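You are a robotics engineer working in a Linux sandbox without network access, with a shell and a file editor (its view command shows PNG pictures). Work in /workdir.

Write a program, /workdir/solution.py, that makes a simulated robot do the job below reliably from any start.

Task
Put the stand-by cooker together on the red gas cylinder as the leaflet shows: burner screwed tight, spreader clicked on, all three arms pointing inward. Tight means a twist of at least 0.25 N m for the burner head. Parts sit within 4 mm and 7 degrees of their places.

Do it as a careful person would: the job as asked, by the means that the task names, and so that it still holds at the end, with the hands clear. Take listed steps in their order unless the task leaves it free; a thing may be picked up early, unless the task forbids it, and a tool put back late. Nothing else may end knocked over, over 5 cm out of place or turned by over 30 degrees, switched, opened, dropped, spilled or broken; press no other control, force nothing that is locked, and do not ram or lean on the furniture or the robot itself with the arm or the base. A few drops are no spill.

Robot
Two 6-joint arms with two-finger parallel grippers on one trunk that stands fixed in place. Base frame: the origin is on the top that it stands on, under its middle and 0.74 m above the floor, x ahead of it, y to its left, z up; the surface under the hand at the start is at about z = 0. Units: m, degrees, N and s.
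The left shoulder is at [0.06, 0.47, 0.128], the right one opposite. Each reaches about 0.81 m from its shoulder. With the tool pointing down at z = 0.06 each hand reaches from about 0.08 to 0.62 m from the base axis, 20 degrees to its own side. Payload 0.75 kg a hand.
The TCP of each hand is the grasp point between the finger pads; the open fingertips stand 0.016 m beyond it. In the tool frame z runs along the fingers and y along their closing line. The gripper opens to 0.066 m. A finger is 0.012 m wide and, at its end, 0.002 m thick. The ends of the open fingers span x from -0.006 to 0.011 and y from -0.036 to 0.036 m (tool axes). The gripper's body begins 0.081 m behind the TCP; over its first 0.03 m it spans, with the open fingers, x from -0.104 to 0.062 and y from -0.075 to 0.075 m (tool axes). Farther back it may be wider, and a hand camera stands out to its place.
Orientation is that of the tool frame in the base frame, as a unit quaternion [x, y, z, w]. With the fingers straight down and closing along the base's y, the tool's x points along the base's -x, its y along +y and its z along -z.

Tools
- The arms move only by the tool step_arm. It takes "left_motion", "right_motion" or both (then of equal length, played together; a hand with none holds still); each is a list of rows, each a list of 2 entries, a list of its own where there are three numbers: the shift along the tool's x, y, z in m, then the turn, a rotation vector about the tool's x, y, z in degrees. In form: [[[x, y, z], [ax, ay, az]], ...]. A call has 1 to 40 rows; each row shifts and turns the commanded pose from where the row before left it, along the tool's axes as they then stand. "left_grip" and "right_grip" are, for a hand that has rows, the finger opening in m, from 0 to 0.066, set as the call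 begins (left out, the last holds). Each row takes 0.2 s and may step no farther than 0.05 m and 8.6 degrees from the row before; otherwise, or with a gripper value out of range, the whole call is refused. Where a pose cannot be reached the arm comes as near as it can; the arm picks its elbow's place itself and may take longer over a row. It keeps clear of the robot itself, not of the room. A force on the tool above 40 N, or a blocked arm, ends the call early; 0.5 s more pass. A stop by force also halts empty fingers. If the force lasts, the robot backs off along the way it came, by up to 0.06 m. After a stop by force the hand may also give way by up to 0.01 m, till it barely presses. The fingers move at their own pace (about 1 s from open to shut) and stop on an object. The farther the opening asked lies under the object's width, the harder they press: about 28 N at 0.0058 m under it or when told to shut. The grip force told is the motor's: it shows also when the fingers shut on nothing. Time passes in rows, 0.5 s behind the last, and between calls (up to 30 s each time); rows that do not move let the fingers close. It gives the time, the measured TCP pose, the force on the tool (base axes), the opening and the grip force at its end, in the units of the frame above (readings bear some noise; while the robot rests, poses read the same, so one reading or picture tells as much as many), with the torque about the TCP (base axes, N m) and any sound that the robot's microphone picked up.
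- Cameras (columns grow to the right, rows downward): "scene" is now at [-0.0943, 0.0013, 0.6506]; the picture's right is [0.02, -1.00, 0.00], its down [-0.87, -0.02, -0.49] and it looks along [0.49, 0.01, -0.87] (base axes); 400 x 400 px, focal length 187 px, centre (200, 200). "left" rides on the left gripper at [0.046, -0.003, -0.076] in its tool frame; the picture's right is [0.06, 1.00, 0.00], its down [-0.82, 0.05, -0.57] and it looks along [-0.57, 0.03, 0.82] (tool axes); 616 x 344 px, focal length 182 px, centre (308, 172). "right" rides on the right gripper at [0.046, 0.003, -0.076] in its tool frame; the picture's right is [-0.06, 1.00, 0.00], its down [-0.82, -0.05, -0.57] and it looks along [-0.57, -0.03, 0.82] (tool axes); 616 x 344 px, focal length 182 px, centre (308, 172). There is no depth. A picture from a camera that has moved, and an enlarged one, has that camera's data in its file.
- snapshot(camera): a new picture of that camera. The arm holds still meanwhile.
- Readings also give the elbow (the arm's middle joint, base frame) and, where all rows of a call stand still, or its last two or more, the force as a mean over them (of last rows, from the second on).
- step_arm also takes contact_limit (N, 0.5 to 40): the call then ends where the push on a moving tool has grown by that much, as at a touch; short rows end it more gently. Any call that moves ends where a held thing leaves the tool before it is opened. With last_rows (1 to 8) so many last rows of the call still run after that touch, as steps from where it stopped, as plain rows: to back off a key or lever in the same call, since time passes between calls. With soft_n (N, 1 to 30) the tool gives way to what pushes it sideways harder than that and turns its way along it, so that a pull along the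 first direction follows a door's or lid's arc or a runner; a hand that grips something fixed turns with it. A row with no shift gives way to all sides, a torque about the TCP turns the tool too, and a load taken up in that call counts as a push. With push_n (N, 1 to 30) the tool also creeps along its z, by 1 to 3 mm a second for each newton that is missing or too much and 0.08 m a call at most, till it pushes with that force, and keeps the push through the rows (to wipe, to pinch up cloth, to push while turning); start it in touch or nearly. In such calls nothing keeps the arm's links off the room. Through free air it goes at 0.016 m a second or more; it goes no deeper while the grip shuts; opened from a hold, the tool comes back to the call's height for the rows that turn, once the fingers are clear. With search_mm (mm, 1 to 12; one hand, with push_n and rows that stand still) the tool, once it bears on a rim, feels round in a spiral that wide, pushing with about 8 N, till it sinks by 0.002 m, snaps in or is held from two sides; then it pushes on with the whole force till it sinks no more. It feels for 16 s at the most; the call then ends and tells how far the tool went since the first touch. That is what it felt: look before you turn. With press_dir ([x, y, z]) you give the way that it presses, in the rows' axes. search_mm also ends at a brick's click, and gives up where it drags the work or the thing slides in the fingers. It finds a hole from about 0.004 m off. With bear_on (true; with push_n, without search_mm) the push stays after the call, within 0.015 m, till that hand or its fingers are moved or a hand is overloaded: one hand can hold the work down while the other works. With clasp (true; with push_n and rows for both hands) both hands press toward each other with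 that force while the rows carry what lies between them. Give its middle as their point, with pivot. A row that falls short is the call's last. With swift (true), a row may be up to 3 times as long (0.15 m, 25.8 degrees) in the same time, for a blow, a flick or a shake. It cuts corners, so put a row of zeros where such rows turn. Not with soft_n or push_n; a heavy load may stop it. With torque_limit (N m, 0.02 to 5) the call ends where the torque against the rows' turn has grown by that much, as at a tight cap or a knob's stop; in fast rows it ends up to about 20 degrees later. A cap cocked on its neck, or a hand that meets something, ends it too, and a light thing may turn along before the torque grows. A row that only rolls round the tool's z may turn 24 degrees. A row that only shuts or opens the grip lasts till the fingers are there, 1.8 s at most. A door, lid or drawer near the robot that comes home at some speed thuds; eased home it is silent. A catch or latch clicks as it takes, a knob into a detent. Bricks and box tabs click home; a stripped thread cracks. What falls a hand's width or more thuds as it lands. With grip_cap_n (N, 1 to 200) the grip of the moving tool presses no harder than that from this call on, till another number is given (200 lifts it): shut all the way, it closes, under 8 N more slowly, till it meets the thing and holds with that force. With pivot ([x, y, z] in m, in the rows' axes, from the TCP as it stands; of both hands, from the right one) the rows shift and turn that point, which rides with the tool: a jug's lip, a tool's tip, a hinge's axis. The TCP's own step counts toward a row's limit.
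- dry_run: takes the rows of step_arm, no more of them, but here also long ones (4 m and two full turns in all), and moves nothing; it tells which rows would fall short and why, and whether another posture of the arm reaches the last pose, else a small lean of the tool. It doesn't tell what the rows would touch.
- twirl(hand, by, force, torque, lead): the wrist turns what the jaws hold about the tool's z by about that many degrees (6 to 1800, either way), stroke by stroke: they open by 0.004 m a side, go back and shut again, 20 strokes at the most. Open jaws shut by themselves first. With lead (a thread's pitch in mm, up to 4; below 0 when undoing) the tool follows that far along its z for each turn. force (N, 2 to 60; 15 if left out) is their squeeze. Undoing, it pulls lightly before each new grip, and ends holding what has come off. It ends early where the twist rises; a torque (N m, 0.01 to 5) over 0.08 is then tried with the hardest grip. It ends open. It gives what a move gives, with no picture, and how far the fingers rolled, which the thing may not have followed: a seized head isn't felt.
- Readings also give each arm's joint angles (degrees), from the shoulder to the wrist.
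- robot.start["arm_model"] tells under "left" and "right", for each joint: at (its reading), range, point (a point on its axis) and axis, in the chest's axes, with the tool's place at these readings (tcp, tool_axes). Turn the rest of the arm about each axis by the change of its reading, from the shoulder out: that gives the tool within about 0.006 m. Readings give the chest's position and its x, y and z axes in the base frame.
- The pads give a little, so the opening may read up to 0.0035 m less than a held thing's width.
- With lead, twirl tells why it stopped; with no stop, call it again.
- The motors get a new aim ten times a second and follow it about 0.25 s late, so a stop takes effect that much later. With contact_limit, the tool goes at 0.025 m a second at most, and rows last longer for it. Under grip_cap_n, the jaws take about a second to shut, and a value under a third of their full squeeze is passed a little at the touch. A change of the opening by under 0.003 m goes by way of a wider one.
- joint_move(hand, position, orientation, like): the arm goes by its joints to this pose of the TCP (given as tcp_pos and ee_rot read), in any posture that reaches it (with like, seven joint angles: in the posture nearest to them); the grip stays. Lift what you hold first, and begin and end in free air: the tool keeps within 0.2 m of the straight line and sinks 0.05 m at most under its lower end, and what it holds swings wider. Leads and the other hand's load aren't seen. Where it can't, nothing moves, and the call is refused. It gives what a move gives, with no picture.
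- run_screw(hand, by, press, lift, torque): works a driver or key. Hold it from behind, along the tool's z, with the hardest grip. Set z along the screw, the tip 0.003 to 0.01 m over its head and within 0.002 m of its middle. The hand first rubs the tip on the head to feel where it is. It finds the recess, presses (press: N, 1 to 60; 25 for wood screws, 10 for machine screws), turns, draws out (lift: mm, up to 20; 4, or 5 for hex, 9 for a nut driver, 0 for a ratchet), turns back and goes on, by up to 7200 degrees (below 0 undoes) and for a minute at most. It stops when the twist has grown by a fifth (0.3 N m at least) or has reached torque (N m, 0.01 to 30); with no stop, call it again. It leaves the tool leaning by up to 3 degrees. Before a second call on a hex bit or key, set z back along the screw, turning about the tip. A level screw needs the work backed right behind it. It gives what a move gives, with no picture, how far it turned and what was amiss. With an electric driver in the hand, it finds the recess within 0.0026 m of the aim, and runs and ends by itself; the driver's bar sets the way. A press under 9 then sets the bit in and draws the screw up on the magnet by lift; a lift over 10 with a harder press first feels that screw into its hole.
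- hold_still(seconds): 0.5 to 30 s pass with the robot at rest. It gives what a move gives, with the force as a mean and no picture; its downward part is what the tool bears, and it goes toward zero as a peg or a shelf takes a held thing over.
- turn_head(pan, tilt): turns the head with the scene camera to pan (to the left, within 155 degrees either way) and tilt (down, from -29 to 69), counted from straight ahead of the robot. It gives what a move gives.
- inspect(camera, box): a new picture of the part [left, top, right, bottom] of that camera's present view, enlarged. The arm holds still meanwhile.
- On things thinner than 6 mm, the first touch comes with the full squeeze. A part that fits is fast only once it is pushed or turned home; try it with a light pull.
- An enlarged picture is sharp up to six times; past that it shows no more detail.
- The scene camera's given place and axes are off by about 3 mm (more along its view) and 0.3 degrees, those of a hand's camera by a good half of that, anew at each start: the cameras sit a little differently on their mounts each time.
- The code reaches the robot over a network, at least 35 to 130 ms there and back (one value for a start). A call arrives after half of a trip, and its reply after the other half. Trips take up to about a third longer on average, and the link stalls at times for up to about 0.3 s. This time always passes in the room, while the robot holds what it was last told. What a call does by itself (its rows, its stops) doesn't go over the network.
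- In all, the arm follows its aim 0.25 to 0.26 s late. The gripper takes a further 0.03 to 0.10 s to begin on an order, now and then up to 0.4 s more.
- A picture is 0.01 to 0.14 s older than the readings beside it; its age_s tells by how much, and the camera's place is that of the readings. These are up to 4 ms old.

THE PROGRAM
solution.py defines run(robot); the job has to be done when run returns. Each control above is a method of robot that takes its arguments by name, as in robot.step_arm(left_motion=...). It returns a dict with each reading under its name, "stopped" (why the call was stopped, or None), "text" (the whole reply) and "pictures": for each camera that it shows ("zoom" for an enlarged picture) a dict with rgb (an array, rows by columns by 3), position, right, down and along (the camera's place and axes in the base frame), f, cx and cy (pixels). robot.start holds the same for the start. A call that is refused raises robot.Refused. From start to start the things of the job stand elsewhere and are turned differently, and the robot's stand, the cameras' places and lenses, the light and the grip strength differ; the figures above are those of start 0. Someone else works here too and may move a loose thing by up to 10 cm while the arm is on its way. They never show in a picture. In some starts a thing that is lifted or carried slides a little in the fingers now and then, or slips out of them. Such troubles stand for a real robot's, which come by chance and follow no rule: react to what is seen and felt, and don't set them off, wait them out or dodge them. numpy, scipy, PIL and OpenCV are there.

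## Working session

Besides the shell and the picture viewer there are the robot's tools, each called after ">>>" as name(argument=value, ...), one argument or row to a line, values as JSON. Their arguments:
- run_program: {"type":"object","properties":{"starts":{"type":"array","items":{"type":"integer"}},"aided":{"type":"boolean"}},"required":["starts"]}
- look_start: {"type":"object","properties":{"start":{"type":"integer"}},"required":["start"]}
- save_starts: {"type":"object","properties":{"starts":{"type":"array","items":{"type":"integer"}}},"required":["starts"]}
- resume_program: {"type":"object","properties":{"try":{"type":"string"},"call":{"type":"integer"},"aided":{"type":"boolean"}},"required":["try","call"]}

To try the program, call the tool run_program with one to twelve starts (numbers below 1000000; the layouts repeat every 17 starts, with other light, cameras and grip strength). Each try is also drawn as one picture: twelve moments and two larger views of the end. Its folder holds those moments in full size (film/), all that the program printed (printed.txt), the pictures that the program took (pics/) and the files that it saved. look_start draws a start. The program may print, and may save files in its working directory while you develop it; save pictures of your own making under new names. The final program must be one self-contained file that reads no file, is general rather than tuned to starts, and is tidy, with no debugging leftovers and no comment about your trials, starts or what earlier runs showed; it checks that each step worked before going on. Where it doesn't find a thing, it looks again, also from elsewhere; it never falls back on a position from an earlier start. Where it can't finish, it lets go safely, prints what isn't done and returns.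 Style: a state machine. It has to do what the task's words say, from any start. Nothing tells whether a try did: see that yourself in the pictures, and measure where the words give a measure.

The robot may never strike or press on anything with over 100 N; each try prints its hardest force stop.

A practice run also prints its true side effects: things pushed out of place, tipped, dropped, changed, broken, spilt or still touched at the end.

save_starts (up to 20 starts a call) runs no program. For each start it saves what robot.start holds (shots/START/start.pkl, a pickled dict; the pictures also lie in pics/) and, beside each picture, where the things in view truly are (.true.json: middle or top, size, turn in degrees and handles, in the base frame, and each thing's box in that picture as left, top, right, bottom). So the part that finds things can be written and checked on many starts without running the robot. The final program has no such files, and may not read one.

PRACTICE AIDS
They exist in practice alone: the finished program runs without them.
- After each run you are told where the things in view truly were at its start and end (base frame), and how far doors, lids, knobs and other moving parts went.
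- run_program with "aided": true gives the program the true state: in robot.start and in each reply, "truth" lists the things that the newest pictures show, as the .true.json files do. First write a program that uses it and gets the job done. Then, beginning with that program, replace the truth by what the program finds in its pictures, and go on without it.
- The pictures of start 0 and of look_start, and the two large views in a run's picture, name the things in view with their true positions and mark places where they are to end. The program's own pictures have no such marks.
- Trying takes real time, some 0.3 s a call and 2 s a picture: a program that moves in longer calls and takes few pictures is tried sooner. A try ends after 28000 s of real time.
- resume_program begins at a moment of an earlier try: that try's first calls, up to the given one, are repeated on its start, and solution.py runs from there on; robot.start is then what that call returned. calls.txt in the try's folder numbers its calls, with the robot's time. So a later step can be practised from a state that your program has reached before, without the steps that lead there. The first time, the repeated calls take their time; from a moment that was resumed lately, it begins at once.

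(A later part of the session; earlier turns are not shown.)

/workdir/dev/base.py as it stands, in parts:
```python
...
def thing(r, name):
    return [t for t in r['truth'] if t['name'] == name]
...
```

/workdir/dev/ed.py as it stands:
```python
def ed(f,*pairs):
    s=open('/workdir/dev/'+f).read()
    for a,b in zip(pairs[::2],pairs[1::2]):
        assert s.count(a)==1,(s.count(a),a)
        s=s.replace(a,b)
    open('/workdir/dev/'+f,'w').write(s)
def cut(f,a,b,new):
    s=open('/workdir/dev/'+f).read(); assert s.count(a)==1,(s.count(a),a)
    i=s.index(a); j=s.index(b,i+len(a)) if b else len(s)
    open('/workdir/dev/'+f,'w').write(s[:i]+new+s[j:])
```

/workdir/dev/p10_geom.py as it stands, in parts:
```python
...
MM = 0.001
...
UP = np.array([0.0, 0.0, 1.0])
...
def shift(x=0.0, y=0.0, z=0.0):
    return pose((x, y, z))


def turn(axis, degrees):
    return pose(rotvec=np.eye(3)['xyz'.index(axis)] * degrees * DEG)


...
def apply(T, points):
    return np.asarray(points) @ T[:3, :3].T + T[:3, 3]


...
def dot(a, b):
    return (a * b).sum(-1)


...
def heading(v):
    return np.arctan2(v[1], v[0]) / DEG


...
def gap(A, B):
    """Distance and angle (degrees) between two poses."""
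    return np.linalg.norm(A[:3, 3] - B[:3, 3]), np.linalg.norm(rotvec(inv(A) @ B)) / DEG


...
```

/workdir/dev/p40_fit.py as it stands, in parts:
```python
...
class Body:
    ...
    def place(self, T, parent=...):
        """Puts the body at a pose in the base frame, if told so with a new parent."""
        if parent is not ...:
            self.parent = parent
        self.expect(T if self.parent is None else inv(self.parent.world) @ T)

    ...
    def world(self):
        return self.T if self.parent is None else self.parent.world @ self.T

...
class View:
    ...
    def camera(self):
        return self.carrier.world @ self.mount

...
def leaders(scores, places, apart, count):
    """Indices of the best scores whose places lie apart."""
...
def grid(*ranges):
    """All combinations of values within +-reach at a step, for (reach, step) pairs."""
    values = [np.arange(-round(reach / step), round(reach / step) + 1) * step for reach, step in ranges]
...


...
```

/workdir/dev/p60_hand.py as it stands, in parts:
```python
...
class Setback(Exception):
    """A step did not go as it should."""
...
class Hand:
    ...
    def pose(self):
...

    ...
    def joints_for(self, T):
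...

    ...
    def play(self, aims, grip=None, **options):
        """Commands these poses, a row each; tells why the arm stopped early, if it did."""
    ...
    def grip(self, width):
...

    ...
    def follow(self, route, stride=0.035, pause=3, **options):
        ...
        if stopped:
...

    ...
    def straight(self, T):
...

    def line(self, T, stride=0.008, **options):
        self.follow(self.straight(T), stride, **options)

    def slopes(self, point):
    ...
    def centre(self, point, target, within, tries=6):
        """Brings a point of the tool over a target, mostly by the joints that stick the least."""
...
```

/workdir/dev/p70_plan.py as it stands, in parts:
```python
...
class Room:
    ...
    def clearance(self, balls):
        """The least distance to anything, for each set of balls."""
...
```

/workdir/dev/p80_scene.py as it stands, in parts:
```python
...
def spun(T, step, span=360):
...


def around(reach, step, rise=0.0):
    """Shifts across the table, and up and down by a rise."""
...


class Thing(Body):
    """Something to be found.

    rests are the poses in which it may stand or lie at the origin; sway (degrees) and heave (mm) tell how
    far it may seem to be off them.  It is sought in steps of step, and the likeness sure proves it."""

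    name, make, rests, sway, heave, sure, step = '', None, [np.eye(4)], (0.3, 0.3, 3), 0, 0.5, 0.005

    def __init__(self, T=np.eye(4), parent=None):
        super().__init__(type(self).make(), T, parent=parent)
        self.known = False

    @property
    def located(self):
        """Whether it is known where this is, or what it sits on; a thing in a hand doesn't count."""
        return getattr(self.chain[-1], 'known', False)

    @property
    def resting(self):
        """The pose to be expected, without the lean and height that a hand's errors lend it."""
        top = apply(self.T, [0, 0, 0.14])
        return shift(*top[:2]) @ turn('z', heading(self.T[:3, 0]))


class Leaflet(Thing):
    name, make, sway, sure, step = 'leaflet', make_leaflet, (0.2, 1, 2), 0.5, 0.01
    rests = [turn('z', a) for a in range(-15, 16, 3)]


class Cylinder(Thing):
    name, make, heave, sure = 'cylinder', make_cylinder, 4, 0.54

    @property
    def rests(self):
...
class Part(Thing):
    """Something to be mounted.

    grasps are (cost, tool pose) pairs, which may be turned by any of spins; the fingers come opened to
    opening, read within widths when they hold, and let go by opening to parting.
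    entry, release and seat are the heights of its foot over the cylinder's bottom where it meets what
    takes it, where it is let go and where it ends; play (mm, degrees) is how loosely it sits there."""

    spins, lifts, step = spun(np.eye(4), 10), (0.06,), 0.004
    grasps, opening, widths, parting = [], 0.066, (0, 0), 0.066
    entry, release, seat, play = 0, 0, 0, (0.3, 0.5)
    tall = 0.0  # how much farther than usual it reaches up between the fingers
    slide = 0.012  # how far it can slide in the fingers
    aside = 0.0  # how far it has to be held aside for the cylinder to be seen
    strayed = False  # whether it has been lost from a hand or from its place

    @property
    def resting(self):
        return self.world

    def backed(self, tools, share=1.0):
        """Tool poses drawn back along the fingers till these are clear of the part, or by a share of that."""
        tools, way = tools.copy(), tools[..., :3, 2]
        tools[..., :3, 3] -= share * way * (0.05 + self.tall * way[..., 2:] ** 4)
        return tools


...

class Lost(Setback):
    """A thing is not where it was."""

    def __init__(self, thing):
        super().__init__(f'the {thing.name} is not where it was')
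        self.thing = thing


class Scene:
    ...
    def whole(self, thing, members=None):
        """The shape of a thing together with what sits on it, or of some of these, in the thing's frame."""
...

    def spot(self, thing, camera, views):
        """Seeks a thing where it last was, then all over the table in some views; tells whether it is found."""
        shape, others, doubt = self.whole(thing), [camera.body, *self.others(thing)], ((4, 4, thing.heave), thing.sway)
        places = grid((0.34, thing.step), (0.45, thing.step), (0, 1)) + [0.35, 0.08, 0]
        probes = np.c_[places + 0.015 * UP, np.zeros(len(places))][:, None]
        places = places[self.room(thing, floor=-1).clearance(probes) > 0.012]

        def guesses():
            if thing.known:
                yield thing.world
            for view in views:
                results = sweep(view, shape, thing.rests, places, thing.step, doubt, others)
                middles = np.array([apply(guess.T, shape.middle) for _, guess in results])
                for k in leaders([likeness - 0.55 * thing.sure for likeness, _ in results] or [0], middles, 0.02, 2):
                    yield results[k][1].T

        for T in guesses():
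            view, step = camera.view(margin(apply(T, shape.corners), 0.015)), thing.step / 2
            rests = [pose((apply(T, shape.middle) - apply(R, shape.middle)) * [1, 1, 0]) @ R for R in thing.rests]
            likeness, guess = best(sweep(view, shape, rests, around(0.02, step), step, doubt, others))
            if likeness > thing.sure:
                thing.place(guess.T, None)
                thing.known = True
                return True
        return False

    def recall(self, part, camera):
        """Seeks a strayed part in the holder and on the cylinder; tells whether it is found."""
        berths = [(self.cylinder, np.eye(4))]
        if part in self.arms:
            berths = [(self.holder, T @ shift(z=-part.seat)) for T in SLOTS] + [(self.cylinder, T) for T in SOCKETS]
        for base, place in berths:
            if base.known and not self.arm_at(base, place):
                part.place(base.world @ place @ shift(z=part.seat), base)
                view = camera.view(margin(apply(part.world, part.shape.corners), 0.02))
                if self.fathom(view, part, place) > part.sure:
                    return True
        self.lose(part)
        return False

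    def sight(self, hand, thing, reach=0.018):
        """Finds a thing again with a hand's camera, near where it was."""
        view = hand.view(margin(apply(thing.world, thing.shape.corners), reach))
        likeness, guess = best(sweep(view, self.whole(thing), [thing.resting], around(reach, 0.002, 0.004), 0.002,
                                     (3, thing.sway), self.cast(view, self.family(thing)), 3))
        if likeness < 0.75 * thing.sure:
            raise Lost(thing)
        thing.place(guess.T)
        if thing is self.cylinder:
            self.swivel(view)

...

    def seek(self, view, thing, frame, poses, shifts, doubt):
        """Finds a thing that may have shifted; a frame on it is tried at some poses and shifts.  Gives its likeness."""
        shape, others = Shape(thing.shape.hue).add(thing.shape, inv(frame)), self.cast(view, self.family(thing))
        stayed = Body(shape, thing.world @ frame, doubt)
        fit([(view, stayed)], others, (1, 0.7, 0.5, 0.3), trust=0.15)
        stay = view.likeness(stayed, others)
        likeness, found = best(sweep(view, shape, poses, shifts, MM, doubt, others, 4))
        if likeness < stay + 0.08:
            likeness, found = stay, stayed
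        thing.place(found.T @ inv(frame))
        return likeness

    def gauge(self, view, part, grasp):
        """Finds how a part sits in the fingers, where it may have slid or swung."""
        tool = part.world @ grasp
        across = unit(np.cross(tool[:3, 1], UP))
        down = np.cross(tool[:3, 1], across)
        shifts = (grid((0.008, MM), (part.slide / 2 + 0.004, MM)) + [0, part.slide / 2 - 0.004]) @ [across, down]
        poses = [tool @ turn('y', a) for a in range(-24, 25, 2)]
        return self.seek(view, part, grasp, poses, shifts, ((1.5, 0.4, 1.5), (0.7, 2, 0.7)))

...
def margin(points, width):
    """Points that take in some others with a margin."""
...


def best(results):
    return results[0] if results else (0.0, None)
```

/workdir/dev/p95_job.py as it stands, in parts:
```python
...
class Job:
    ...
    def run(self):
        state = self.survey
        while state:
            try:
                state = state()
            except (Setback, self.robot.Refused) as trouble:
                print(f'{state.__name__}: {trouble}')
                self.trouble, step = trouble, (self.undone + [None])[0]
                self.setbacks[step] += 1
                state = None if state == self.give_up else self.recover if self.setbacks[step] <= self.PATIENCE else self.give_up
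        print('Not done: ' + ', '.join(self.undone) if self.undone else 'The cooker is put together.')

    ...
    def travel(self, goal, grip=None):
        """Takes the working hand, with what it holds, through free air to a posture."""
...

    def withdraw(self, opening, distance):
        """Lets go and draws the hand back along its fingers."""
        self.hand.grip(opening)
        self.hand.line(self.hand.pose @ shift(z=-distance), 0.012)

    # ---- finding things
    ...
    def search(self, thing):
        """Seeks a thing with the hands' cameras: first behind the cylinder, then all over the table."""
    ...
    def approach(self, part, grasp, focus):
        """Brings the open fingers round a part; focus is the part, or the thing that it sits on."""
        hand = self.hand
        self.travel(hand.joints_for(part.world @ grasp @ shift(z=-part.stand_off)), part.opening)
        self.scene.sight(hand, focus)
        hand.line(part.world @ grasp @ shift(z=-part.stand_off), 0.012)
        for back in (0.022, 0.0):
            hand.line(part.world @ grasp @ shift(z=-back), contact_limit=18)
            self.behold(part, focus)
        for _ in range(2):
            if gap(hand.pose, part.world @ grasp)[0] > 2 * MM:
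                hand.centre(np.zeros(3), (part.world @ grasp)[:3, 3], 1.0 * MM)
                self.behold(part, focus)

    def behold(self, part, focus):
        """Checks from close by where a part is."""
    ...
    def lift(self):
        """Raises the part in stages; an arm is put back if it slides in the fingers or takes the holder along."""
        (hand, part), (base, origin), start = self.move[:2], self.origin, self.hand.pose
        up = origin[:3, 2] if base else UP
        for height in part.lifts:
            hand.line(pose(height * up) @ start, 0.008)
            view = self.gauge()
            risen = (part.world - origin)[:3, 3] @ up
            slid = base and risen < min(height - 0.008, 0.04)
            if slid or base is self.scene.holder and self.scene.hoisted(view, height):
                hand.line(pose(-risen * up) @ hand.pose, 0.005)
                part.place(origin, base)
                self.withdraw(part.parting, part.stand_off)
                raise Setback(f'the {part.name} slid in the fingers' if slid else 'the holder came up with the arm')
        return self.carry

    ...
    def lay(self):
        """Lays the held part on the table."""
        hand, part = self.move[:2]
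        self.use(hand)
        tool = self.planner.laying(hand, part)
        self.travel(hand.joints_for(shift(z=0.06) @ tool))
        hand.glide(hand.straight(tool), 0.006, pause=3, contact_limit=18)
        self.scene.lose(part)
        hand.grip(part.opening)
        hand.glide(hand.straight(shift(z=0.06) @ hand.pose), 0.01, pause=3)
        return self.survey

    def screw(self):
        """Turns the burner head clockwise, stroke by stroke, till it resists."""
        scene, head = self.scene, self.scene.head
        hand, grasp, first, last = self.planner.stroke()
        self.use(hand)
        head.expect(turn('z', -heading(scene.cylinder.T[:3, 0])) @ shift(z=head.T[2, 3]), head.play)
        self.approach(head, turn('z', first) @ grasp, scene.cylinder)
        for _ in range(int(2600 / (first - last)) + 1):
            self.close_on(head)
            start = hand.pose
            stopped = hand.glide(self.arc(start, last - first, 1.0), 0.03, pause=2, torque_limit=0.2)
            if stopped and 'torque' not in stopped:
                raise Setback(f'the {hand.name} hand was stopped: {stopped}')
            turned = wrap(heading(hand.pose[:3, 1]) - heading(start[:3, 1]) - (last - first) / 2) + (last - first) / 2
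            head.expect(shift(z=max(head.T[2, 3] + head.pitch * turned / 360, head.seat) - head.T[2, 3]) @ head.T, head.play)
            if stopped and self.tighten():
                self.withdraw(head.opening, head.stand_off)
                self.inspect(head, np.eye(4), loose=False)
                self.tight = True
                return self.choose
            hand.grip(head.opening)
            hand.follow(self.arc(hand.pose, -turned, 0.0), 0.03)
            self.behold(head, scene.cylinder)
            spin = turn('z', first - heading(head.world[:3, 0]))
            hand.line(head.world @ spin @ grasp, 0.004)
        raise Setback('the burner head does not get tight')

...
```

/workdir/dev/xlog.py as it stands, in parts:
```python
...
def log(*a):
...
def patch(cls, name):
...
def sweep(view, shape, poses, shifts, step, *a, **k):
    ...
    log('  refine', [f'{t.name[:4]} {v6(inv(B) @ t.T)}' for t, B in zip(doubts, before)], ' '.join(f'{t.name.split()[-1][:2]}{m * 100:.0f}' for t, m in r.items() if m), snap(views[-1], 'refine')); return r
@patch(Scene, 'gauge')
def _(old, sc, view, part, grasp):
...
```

View /tmp/g.png

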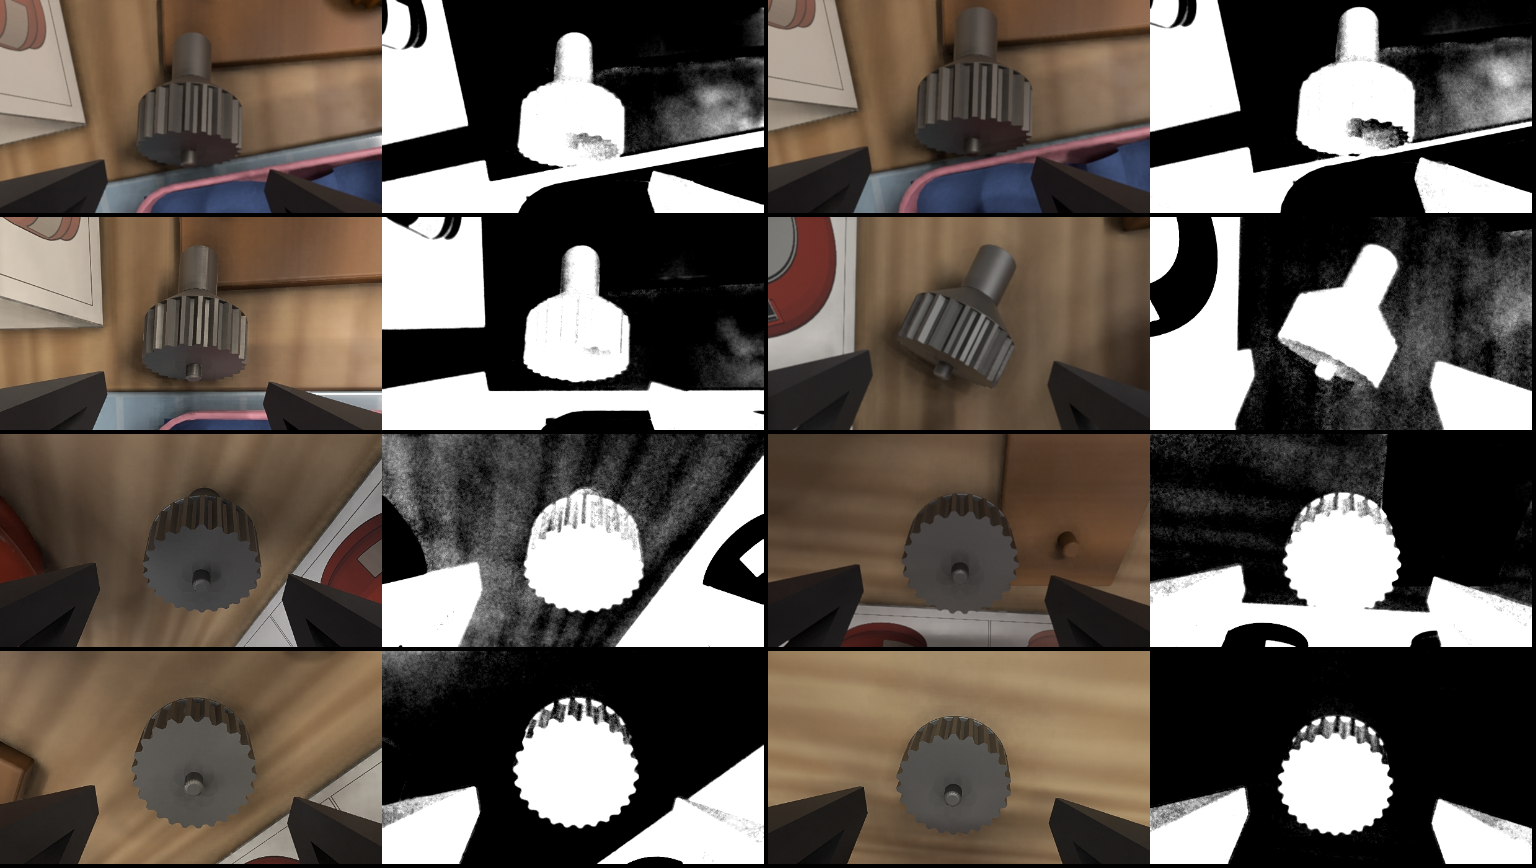

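```bash
cd /workdir/dev; python3 - <<'E'
from ed import *
# ---- scene
ed('p80_scene.py',
"""    far it may seem to be off them.  It is sought in steps of step, and the likeness sure proves it.\"\"\"

    name, make, rests, sway, heave, sure, step = '', None, [np.eye(4)], (0.3, 0.3, 3), 0, 0.5, 0.005
""", """    far it may seem to be off them.  It is sought in steps of step; the likeness sure will do if there is
    no better one, and one that is higher by lead ends the search.\"\"\"

    name, make, rests, sway, heave, step = '', None, [np.eye(4)], (0.3, 0.3, 3), 0, 0.005
    sure, lead = 0.5, 0.0
""",
"""        return shift(*top[:2]) @ turn('z', heading(self.T[:3, 0]))
""", """        return shift(*top[:2]) @ turn('z', heading(self.T[:3, 0]))

    @property
    def stances(self):
        \"\"\"The poses that a close look has to try.\"\"\"
        return [self.resting]

    def rests_near(self, T):
        \"\"\"Its rests, with their middles over that of a pose.\"\"\"
        middle = self.shape.middle
        return [pose((apply(T, middle) - apply(R, middle)) * [1, 1, 0]) @ R for R in self.rests]
""",
"    spins, lifts, step = spun(np.eye(4), 10), (0.06,), 0.004\n", "    spins, lifts, step, lead = spun(np.eye(4), 10), (0.06,), 0.004, 0.1\n",
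"""    @property
    def resting(self):
        return self.world
""", """    @property
    def stances(self):
        return [self.T, *self.rests_near(self.T)]

    @property
    def poised(self):
        \"\"\"Its pose; if it sits loosely on something, the upright one in the middle of its play.\"\"\"
        if self.parent is None:
            return self.T
        return self.parent.world @ pose(self.T[:3, 3]) @ turn('z', heading(self.T[:3, 0]))
""",
'''class Lost(Setback):''', '''class Turned(Setback):
    """A part lies otherwise than it seemed from afar."""


class Lost(Setback):''')
cut('p80_scene.py', "    def spot(self, thing, camera, views):", "    def recall(", '''    def spot(self, thing, camera, views):
        """Seeks a thing where it last was, then all over the table in some views; tells whether it is found."""
        shape, others, room = self.whole(thing), [camera.body, *self.others(thing)], self.room(thing, floor=-1)
        doubt, found = ((4, 4, thing.heave), thing.sway), []

        def free(places):
            return room.clearance((np.pad(places[:, :2], ((0, 0), (0, 2))) + [0, 0, 0.015, 0])[:, None]) > 0.012

        def matches(view, poses, shifts, step):
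            results = sweep(view, shape, poses, shifts, step, doubt, others)
            return [(likeness, guess) for likeness, guess in results if free(apply(guess.T, [shape.middle]))[0]]

        def guesses():
            if thing.known:
                yield thing.world
            places = grid((0.34, thing.step), (0.45, thing.step), (0, 1)) + [0.35, 0.08, 0]
            for view in views:
                results = matches(view, thing.rests, places[free(places)], thing.step)
                middles = np.array([apply(guess.T, shape.middle) for _, guess in results])
                for k in leaders([likeness - 0.55 * thing.sure for likeness, _ in results] or [0], middles, 0.02, 2):
                    yield results[k][1].T

        for T in guesses():
            view = camera.view(margin(apply(T, shape.corners), 0.015))
            found += matches(view, thing.rests_near(T), around(0.02, thing.step / 2), thing.step / 2)
            if best(found)[0] > thing.sure + thing.lead:
                break
        likeness, guess = best(found)
        if likeness > thing.sure:
            thing.place(guess.T, None)
            thing.known = True
        return likeness > thing.sure

''')
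ed('p80_scene.py',
"""    def sight(self, hand, thing, reach=0.018):""", """    def sight(self, hand, thing, reach=0.02):""",
"[thing.resting], around(reach, 0.002, 0.004), 0.002,", "thing.stances, around(reach, 0.002, 0.004), 0.002,",
"        if likeness < 0.75 * thing.sure:", "        if likeness < 0.45:",
"    return results[0] if results else (0.0, None)", "    return max(results, key=lambda result: result[0], default=(0.0, None))",
'''    def seek(self, view, thing, frame, poses, shifts, doubt):
        """Finds a thing that may have shifted; a frame on it is tried at some poses and shifts.  Gives its likeness."""
''', '''    def seek(self, view, thing, frame, poses, shifts, doubt, wary=0.0):
        """Finds a thing that may have shifted; a frame on it is tried at some poses and shifts.  Gives its likeness.

        A new pose has to fit better than the old one; the more wary, the better for each mm and degree."""
''',
"""        stay = view.likeness(stayed, others)
        likeness, found = best(sweep(view, shape, poses, shifts, MM, doubt, others, 4))
        if likeness < stay + 0.08:
            likeness, found = stay, stayed
""", """        options = [(view.likeness(stayed, others), stayed), *sweep(view, shape, poses, shifts, MM, doubt, others, 4)]
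        odds = [likeness - 0.08 * (body is not stayed) - wary * np.dot(gap(stayed.T, body.T), (1 / MM, 1)) for likeness, body in options]
        likeness, found = options[np.argmax(odds)]
""",
"((1.5, 0.4, 1.5), (0.7, 2, 0.7)))", "((1.5, 0.4, 1.5), (0.7, 2, 0.7)), wary=0.004)")
# ---- hand
ed('p60_hand.py', """    def line(self, T, stride=0.008, **options):
        self.follow(self.straight(T), stride, **options)
""", """    def line(self, T, stride=0.008):
        self.follow(self.straight(T), stride)
        if gap(self.pose, T)[0] > 0.014:
            raise Setback(f'the {self.name} hand is held up')
""")
# ---- job
ed('p95_job.py',
"""                state = None if state == self.give_up else self.recover if self.setbacks[step] <= self.PATIENCE else self.give_up
""", """                if self.setbacks[step] > self.PATIENCE:
                    state = None if state == self.give_up else self.give_up
                else:
                    state = self.choose if isinstance(trouble, Turned) else self.recover
""",
'''    def withdraw(self, opening, distance):
        """Lets go and draws the hand back along its fingers."""
        self.hand.grip(opening)
        self.hand.line(self.hand.pose @ shift(z=-distance), 0.012)
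''', '''    def withdraw(self, part):
        """Lets a part go and draws the hand back along its fingers."""
        self.hand.grip(part.parting)
        self.hand.line(part.backed(self.hand.pose), 0.012)
''',
"""        hand = self.hand
        self.travel(hand.joints_for(part.world @ grasp @ shift(z=-part.stand_off)), part.opening)
        self.scene.sight(hand, focus)
        hand.line(part.world @ grasp @ shift(z=-part.stand_off), 0.012)
        for back in (0.022, 0.0):
            hand.line(part.world @ grasp @ shift(z=-back), contact_limit=18)
            self.behold(part, focus)
        for _ in range(2):
            if gap(hand.pose, part.world @ grasp)[0] > 2 * MM:
                hand.centre(np.zeros(3), (part.world @ grasp)[:3, 3], 1.0 * MM)
                self.behold(part, focus)
""", """        hand, planned = self.hand, part.poised
        self.travel(hand.joints_for(part.backed(planned @ grasp)), part.opening)
        self.scene.sight(hand, focus)
        if gap(planned, part.poised)[1] > 12:
            raise Turned(f'the {part.name} lies otherwise than planned for')
        hand.line(part.backed(part.poised @ grasp), 0.012)
        for back in (0.022, 0.0):
            hand.line(part.poised @ grasp @ shift(z=-back), 0.006)
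            self.behold(part, focus)
        for _ in range(2):
            if gap(hand.pose, part.poised @ grasp)[0] > 2 * MM:
                hand.centre(np.zeros(3), (part.poised @ grasp)[:3, 3], 1.0 * MM, tries=3)
                self.behold(part, focus)
""",
"        up = origin[:3, 2] if base else UP\n", "        up = base.world[:3, 2] if base else UP\n",
"""            slid = base and risen < min(height - 0.008, 0.04)
""", """            slid = base and (hand.pose - start)[:3, 3] @ up - risen > 0.01 and risen < 0.042
""",
"hand.line(pose(-risen * up) @ hand.pose, 0.005)", "hand.line(pose(-max(risen, 0) * up) @ hand.pose, 0.005)",
"""                self.withdraw(part.parting, part.stand_off)
                raise""", """                self.withdraw(part)
                raise""",
"""        self.withdraw(part.parting, part.stand_off)
        return self.check""", """        self.withdraw(part)
        return self.check""",
"self.withdraw(head.opening, head.stand_off)", "self.withdraw(head)",
"0.006, pause=3, contact_limit=18)", "0.004, pause=3)")
ed('xlog.py', "@patch(Scene, 'gauge')", """LIKES = []
@patch(View, 'likeness')
def _(old, v, *a, **k):
    r = old(v, *a, **k); LIKES.append(r); return r
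@patch(Scene, 'seek')
def _(old, sc, *a, **k):
    LIKES.clear(); r = old(sc, *a, **k)
    if r != LIKES[0]: log('  JUMP', a[1].name, 'stay', round(LIKES[0], 2), 'to', round(r, 2))
    return r
@patch(Scene, 'gauge')""")
E
grep -n "resting" p*.py; grep -n "\.line(" p95_job.py
```

```text
p80_scene.py:32:    def resting(self):
p80_scene.py:40:        return [self.resting]
p90_moves.py:47:            put = self.placing(hand, part, self.scene.cylinder.resting @ spins @ grasps[:, None], room)
p90_moves.py:55:        costs = self.placing(move.hand, move.part, self.scene.cylinder.resting @ places @ inv(move.part.T), self.scene.room())
p90_moves.py:63:        C, over = self.scene.cylinder.resting, shift(z=part.entry + HOVER) @ inv(part.T)
p90_moves.py:91:        C = scene.cylinder.resting
p90_moves.py:124:        axis, headings = pose(self.scene.cylinder.resting[:3, 3] + head.seat * UP), np.arange(540, -540, -10)
67:        self.hand.line(part.backed(self.hand.pose), 0.012)
152:        hand.line(part.backed(part.poised @ grasp), 0.012)
154:            hand.line(part.poised @ grasp @ shift(z=-back), 0.006)
192:            hand.line(pose(height * up) @ start, 0.008)
197:                hand.line(pose(-max(risen, 0) * up) @ hand.pose, 0.005)
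254:            hand.line(self.holding_at(part.entry + 3 * rise), 0.006)
267:            hand.line(shift(z=3 * rise) @ hand.pose, 0.006)
350:            hand.line(head.world @ spin @ grasp, 0.004)
```

```bash
cd /workdir; ls; ls dev; wc -l dev/p*.py dev/xlog.py; cat dev/build.sh
```

```text
dev
pics
runs
shots
solution.py
start0
all.py
base.py
build.sh
e1.py
e2.py
e3.py
e4.py
e5.py
ed.py
h0.py
lg.sh
mont.py
old
p10_geom.py
p20_shape.py
p30_parts.py
p40_fit.py
p50_kin.py
p60_hand.py
p70_plan.py
p80_scene.py
p90_moves.py
p95_job.py
pm.py
snap.py
t1.py
t2.py
t_det.py
t_det2.py
t_det3.py
t_det4.py
t_plan.py
t_rand.py
t_reach.py
t_tune.py
t_tune2.py
t_tune3.py
tp.sh
util.py
vs.py
x0.py
x1.py
x2.py
x3.py
x4.py
x5.py
xlog.py
xres.py
    97 dev/p10_geom.py
   174 dev/p20_shape.py
    79 dev/p30_parts.py
   312 dev/p40_fit.py
    60 dev/p50_kin.py
   252 dev/p60_hand.py
    81 dev/p70_plan.py
   359 dev/p80_scene.py
   154 dev/p90_moves.py
   398 dev/p95_job.py
    13 dev/pm.py
   143 dev/xlog.py
  2122 total
#!/bin/bash
cd /workdir; cat dev/p[0-9]*_*.py "$@" > solution.py; python3 -c "import ast;ast.parse(open('solution.py').read())"
```

```bash
cd /workdir/dev; cat p95_job.py
```

```text
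# ---------------------------------------------------------------------------- the job

class Job:
    """The state machine.  Each state is a method that gives the next state; a setback leads to recover."""

    HEAD_ANGLES = [(8, 55), (25, 50), (-10, 62)]
    DITHER = np.array([(0, 0), (0, 0), (1, 0), (-1, 0), (0, 1), (0, -1), (1.5, 1.5), (-1.5, -1.5), (1.5, -1.5), (-1.5, 1.5)]) * MM
    TIGHT, PATIENCE = 0.55, 8

    def __init__(self, robot):
        self.robot, self.scene, self.camera = robot, Scene(), HeadCamera(robot)
        self.hands = [Hand(robot, name) for name in ('right', 'left')]
        self.planner = Planner(self.scene, self.hands)
        self.hand, self.move, self.origin, self.trouble = self.hands[0], None, None, None
        self.closeup = None
        self.calibrated, self.tight, self.clicked = [], False, False
        self.setbacks = Counter()

    def run(self):
        state = self.survey
        while state:
            try:
                state = state()
            except (Setback, self.robot.Refused) as trouble:
                print(f'{state.__name__}: {trouble}')
                self.trouble, step = trouble, (self.undone + [None])[0]
                self.setbacks[step] += 1
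                if self.setbacks[step] > self.PATIENCE:
                    state = None if state == self.give_up else self.give_up
                else:
                    state = self.choose if isinstance(trouble, Turned) else self.recover
        print('Not done: ' + ', '.join(self.undone) if self.undone else 'The cooker is put together.')

    @property
    def undone(self):
        scene = self.scene
        steps = [('wind shield on the stud', scene.shield in scene.mounted), ('burner head on the stud', scene.head in scene.mounted),
                 ('burner head screwed tight', self.tight), ('flame spreader clicked on', scene.spreader in scene.mounted)]
        steps += [(f'arm {k + 1} in its socket', k < sum(arm in scene.mounted for arm in scene.arms)) for k in range(3)]
        return [name for name, done in steps if not done]

    # ---- getting about

    def travel(self, goal, grip=None):
        """Takes the working hand, with what it holds, through free air to a posture."""
        hand, room = self.hand, self.scene.room()
        balls = np.vstack([hand_balls(max(hand.value('width'), grip or 0))]
                          + [np.pad(apply(part.T, part.shape.skin), ((0, 0), (0, 1))) for part in self.scene.held if part.parent is hand.body])
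        route = find_route(hand.joints, goal, lambda q: room.clearance(hand.balls_at(q, balls)))
        if hand.adrift:
            hand.resync()
        hand.follow(route, grip=grip)

    def park(self):
        if not self.hand.parked:
            self.travel(Hand.PARK)
            self.hand.parked = True

    def use(self, hand):
        if hand is not self.hand:
            self.park()
            self.hand = hand

    def withdraw(self, part):
        """Lets a part go and draws the hand back along its fingers."""
        self.hand.grip(part.parting)
        self.hand.line(part.backed(self.hand.pose), 0.012)

    # ---- finding things

    def survey(self):
        """Seeks all loose things with the head's camera."""
        scene = self.scene
        for hand in self.hands:
            self.use(hand)
            self.park()
        for angles in self.HEAD_ANGLES:
            self.camera.face(*angles)
            tiles = [self.camera.view(points) for points in Scene.TILES]
            scene.spot(scene.leaflet, self.camera, [self.camera.whole])
            if scene.spot(scene.cylinder, self.camera, tiles):
                self.camera.correct(scene.cylinder)
            scene.spot(scene.holder, self.camera, tiles[::-1])
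            for part in scene.parts:
                if part.parent is None and not (part.strayed and not part.known and scene.recall(part, self.camera)):
                    scene.spot(part, self.camera, tiles)
            if scene.cylinder.known and scene.holder.known and scene.leaflet.known:
                break
        for part in scene.parts:
            if part.parent is scene.cylinder and scene.seated(part, loose=True) and (part is not scene.spreader or self.clicked):
                scene.mount(part)
        if not scene.cylinder.known:
            raise Setback('the cylinder was not found')
        return self.calibrate

    def calibrate(self):
        """Learns each hand's errors from four unlike views of the cylinder."""
        cylinder = self.scene.cylinder
        for hand in self.hands:
            if hand in self.calibrated:
                continue
            self.use(hand)
            options, chosen, looks = self.planner.views(hand, cylinder, apply(cylinder.T, [0, 0, 0.14]), 0.22), [], []
            for _ in range(min(4, len(options))):
                chosen.append(max(options, key=lambda o: min([np.linalg.norm(o[1] - c[1]) for c in chosen], default=0) / 30 - o[0]))
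            for _, q, _ in sorted(chosen, key=lambda option: option[1][5]):
                self.travel(q, 0.066)
                looks.append((hand.view(), hand.joints))
            if len(looks) < 3 or hand.calibrate(looks, Body(self.scene.whole(cylinder), cylinder.T)) > 4:
                raise Setback(f'the {hand.name} hand could not be calibrated')
            self.calibrated.append(hand)
        return self.choose

    def search(self, thing):
        """Seeks a thing with the hands' cameras: first behind the cylinder, then all over the table."""
        behind = self.scene.cylinder.T[:3, 3] * 1.6 + 0.05 * UP
        for point in [behind, *itertools.product((0.45, 0.2), (0.25, 0.0, -0.2), (0.05,))]:
            options = [(o[0] + 3 * (1 - o[2][2]), (hand, o[1])) for hand in self.hands for o in self.planner.views(hand, thing, np.array(point), 0.26)]
            if options:
                hand, q = cheapest(options, '')
                self.use(hand)
                self.travel(q)
                if self.scene.spot(thing, hand, [hand.view()]):
                    return
        raise Setback(f'the {thing.name} was not found')

    # ---- the steps

    def choose(self):
        """Goes to the leaflet's first step that isn't done."""
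        scene = self.scene
        if scene.held:
            return self.carry
        if scene.head in scene.mounted and not self.tight:
            return self.screw
        loose = [part for part in scene.parts if part not in scene.mounted]
        if not loose:
            return self.finish
        for part in loose if loose[0] in scene.arms else loose[:1]:
            if not part.located:
                self.search(part.chain[-1])
        self.move = self.planner.arm_move() if loose[0] in scene.arms else self.planner.move(loose[0])
        return self.pick

    def approach(self, part, grasp, focus):
        """Brings the open fingers round a part; focus is the part, or the thing that it sits on."""
        hand, planned = self.hand, part.poised
        self.travel(hand.joints_for(part.backed(planned @ grasp)), part.opening)
        self.scene.sight(hand, focus)
        if gap(planned, part.poised)[1] > 12:
            raise Turned(f'the {part.name} lies otherwise than planned for')
        hand.line(part.backed(part.poised @ grasp), 0.012)
        for back in (0.022, 0.0):
            hand.line(part.poised @ grasp @ shift(z=-back), 0.006)
            self.behold(part, focus)
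        for _ in range(2):
            if gap(hand.pose, part.poised @ grasp)[0] > 2 * MM:
                hand.centre(np.zeros(3), (part.poised @ grasp)[:3, 3], 1.0 * MM, tries=3)
                self.behold(part, focus)

    def behold(self, part, focus):
        """Checks from close by where a part is."""
        view = self.hand.view(margin(apply(part.world, part.shape.corners), 0.025 if focus is not part else 0.008))
        matches = self.scene.refine([view], {focus: (2, np.minimum(focus.sway, 1.0) + 0.3)}, (2, 1.2, 0.8, 0.5))
        if max(matches.values()) < 0.4:
            raise Lost(focus)
        if matches[part] < 0.25:
            raise Lost(part)

    def close_on(self, part):
        self.hand.grip(0)
        if not self.holds(part):
            raise Setback(f'the fingers did not get hold of the {part.name}')

    def pick(self):
        hand, part, spin, grasp, _ = self.move
        self.use(hand)
        self.approach(part, spin @ grasp, part.chain[-1])
        self.close_on(part)
        self.origin = part.parent, part.world
        off = inv(hand.pose) @ part.world @ spin @ grasp
        part.place(hand.pose @ pose(off[:3, 3] * [1, 0, 1], rotvec(off) * [0, 1, 0]) @ inv(grasp), hand.body)
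        if part in self.scene.mounted:
            self.scene.mounted.remove(part)
        return self.lift

    def lift(self):
        """Raises the part in stages; an arm is put back if it slides in the fingers or takes the holder along."""
        (hand, part), (base, origin), start = self.move[:2], self.origin, self.hand.pose
        up = base.world[:3, 2] if base else UP
        for height in part.lifts:
            hand.line(pose(height * up) @ start, 0.008)
            view = self.gauge()
            risen = (part.world - origin)[:3, 3] @ up
            slid = base and (hand.pose - start)[:3, 3] @ up - risen > 0.01 and risen < 0.042
            if slid or base is self.scene.holder and self.scene.hoisted(view, height):
                hand.line(pose(-max(risen, 0) * up) @ hand.pose, 0.005)
                part.place(origin, base)
                self.withdraw(part)
                raise Setback(f'the {part.name} slid in the fingers' if slid else 'the holder came up with the arm')
        return self.carry

    def holds(self, part):
        return part.widths[0] < self.hand.value('width') < part.widths[1]

    def gauge(self):
        """Checks that the part is in the fingers, and how; gives the view."""
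        hand, part = self.move[:2]
        if not self.holds(part):
            raise Setback(f'the {part.name} is no longer held')
        view = hand.view(margin(apply(part.world, part.shape.corners), part.slide))
        if self.scene.gauge(view, part, self.move.grasp) < 0.3:
            raise Setback(f'the {part.name} is not seen in the fingers')
        return view

    def holding_at(self, height):
        """The tool pose that has the held part over its place, with its foot at a height on the cylinder."""
        return self.scene.cylinder.world @ self.move.place @ shift(z=height) @ inv(self.move.part.T)

    def carry(self):
        self.use(self.move.hand)
        try:
            self.move = self.planner.onward(self.move)
        except Setback:
            return self.lay
        self.travel(self.planner.lookout(self.move))
        self.scene.sight(self.hand, self.scene.cylinder)
        self.travel(self.hand.joints_for(self.holding_at(self.move.part.entry + HOVER)))
        self.gauge()
        return self.mate

    @property
    def foot(self):
        """Where the held part's foot is, counted from its place and from the cylinder's bottom."""
        return (inv(self.scene.cylinder.world @ self.move.place) @ self.move.part.world)[:3, 3]

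    def look(self):
        """Measures the held part against the cylinder; gives its foot."""
        hand, part, scene = self.hand, self.move.part, self.scene
        place = scene.cylinder.world @ self.move.place
        views = [hand.view(margin(apply(part.world, part.shape.corners), 0.04)), hand.view(margin(apply(place, [[0, 0, part.entry]]), 0.03))]
        matches = scene.refine(views, {part: (0.5, 0.5), scene.cylinder: (1.0, 0.2)})
        if matches.pop(part) < 0.3:
            raise Setback(f'the {part.name} has moved in the fingers')
        if max(matches.values()) < 0.25 or part in scene.arms and matches[scene.socket_at(self.move.place)] < 0.5:
            raise Lost(scene.cylinder)
        self.closeup = views[1]
        return self.foot

    def mate(self):
        """Sets the part on with light pecks, till it is seen to have entered."""
        hand, part, rise = self.hand, self.move.part, 2.5 * MM
        for offset in self.DITHER:
            hand.line(self.holding_at(part.entry + 3 * rise), 0.006)
            foot = self.look()
            for _ in range(4):
                sinking = hand.slopes(part.T[:3, 3])[1]
                target = apply(self.scene.cylinder.world @ self.move.place, [*offset, part.entry]) + sinking / sinking[2] * rise
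                miss = target - part.world[:3, 3]
                if np.linalg.norm(miss[:2]) < 0.5 * MM and abs(miss[2]) < 1.5 * MM:
                    break
                hand.centre(part.T[:3, 3], target, 0.3 * MM)
                foot = self.look()
            hand.dip(part.T[:3, 3], foot[2] - part.entry + 4.5 * MM)
            if self.look()[2] < part.entry - 2.2 * MM:
                return self.click if part is self.scene.spreader else self.lower
            hand.line(shift(z=3 * rise) @ hand.pose, 0.006)
            self.gauge()
        raise Setback(f'the {part.name} would not go in')

    def lower(self):
        """Lowers the part that has entered, a little at a time."""
        hand, part, stalls = self.hand, self.move.part, 0
        while stalls < 3:
            before = self.foot[2]
            if part in self.scene.arms and before < part.entry - 0.014 and not self.scene.sheathed(self.closeup, part):
                raise Lost(self.scene.cylinder)
            if before < part.release + 2 * MM:
                return self.release
            hand.glide(hand.straight(self.holding_at(max(before - 0.009, part.release - MM))), 0.003, pause=3)
            stalls += before - self.look()[2] < 2 * MM
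        raise Setback(f'the {part.name} sticks on its way down')

    def click(self):
        hand = self.hand
        for force in (14, 19, 25):
            hand.rest(12, push_n=force, press_dir=(-UP @ hand.pose[:3, :3]).tolist())
            if re.search('snap|click', hand.reply['text']):
                self.clicked = True
                return self.release
        raise Setback('the flame spreader did not click')

    def release(self):
        part, place = self.move.part, self.move.place
        height = min((inv(self.scene.cylinder.world) @ part.world)[2, 3], part.release)
        part.place(self.scene.cylinder.world @ place @ shift(z=height if part is self.scene.head else part.seat), self.scene.cylinder)
        self.withdraw(part)
        return self.check

    def inspect(self, part, place, loose):
        """Sees that a part sits in its place."""
        hand, scene = self.hand, self.scene
        scene.sight(hand, scene.cylinder)
        if scene.fathom(hand.view(margin(apply(part.world, part.shape.corners), 0.015)), part, place) < 0.35:
            raise Lost(part)
        if not scene.seated(part, loose):
            raise Setback(f'the {part.name} does not sit right')
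        scene.mount(part)

    def check(self):
        self.inspect(self.move.part, self.move.place, loose=True)
        return self.choose

    def lay(self):
        """Lays the held part on the table."""
        hand, part = self.move[:2]
        self.use(hand)
        tool = self.planner.laying(hand, part)
        self.travel(hand.joints_for(shift(z=0.06) @ tool))
        hand.glide(hand.straight(tool), 0.004, pause=3)
        self.scene.lose(part)
        hand.grip(part.opening)
        hand.glide(hand.straight(shift(z=0.06) @ hand.pose), 0.01, pause=3)
        return self.survey

    def screw(self):
        """Turns the burner head clockwise, stroke by stroke, till it resists."""
        scene, head = self.scene, self.scene.head
        hand, grasp, first, last = self.planner.stroke()
        self.use(hand)
        head.expect(turn('z', -heading(scene.cylinder.T[:3, 0])) @ shift(z=head.T[2, 3]), head.play)
        self.approach(head, turn('z', first) @ grasp, scene.cylinder)
        for _ in range(int(2600 / (first - last)) + 1):
            self.close_on(head)
            start = hand.pose
            stopped = hand.glide(self.arc(start, last - first, 1.0), 0.03, pause=2, torque_limit=0.2)
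            if stopped and 'torque' not in stopped:
                raise Setback(f'the {hand.name} hand was stopped: {stopped}')
            turned = wrap(heading(hand.pose[:3, 1]) - heading(start[:3, 1]) - (last - first) / 2) + (last - first) / 2
            head.expect(shift(z=max(head.T[2, 3] + head.pitch * turned / 360, head.seat) - head.T[2, 3]) @ head.T, head.play)
            if stopped and self.tighten():
                self.withdraw(head)
                self.inspect(head, np.eye(4), loose=False)
                self.tight = True
                return self.choose
            hand.grip(head.opening)
            hand.follow(self.arc(hand.pose, -turned, 0.0), 0.03)
            self.behold(head, scene.cylinder)
            spin = turn('z', first - heading(head.world[:3, 0]))
            hand.line(head.world @ spin @ grasp, 0.004)
        raise Setback('the burner head does not get tight')

    def arc(self, start, degrees, lead):
        """Joint waypoints that swing the tool round the cylinder's axis."""
        C = self.scene.cylinder.world
        swings = np.linspace(0, degrees, int(abs(degrees) / 10) + 2)[1:]
        return self.hand.trace([C @ shift(z=lead * (Head.pitch * a / 360 - MM)) @ turn('z', a) @ inv(C) @ start for a in swings])

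    def tighten(self):
        """Turns on in small steps; tells whether the head has come tight."""
        hand, C = self.hand, self.scene.cylinder.world
        for _ in range(14):
            if hand.play([C @ turn('z', -2) @ inv(C) @ hand.aim] * 4):
                return False
            if hand.twist > self.TIGHT:
                return True
        return False

    # ---- ends and setbacks

    def finish(self):
        self.park()

    def recover(self):
        """Gets the hand clear, with its part if it still has it, and looks at everything anew."""
        hand, scene = self.hand, self.scene
        self.planner.shunned.append((hand, hand.joints))
        if isinstance(self.trouble, Lost):
            scene.lose(self.trouble.thing)
        carried = [part for part in scene.held if part.parent is hand.body]
        if carried and not self.holds(carried[0]):
            scene.lose(carried.pop())
        if hand.pose[2, 3] < 0.3 and not hand.parked:
            if not carried:
                hand.grip(min(0.066, max(hand.value('width') + 0.012, 0.02)))
            clear = shift(z=0.045) @ hand.pose if carried else hand.pose @ shift(z=-0.06)
            hand.glide(hand.straight(clear), 0.01, pause=3)
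        return self.survey

    def give_up(self):
        self.recover()
        if self.scene.held:
            self.lay()
        self.park()


def run(robot):
    Job(robot).run()
```

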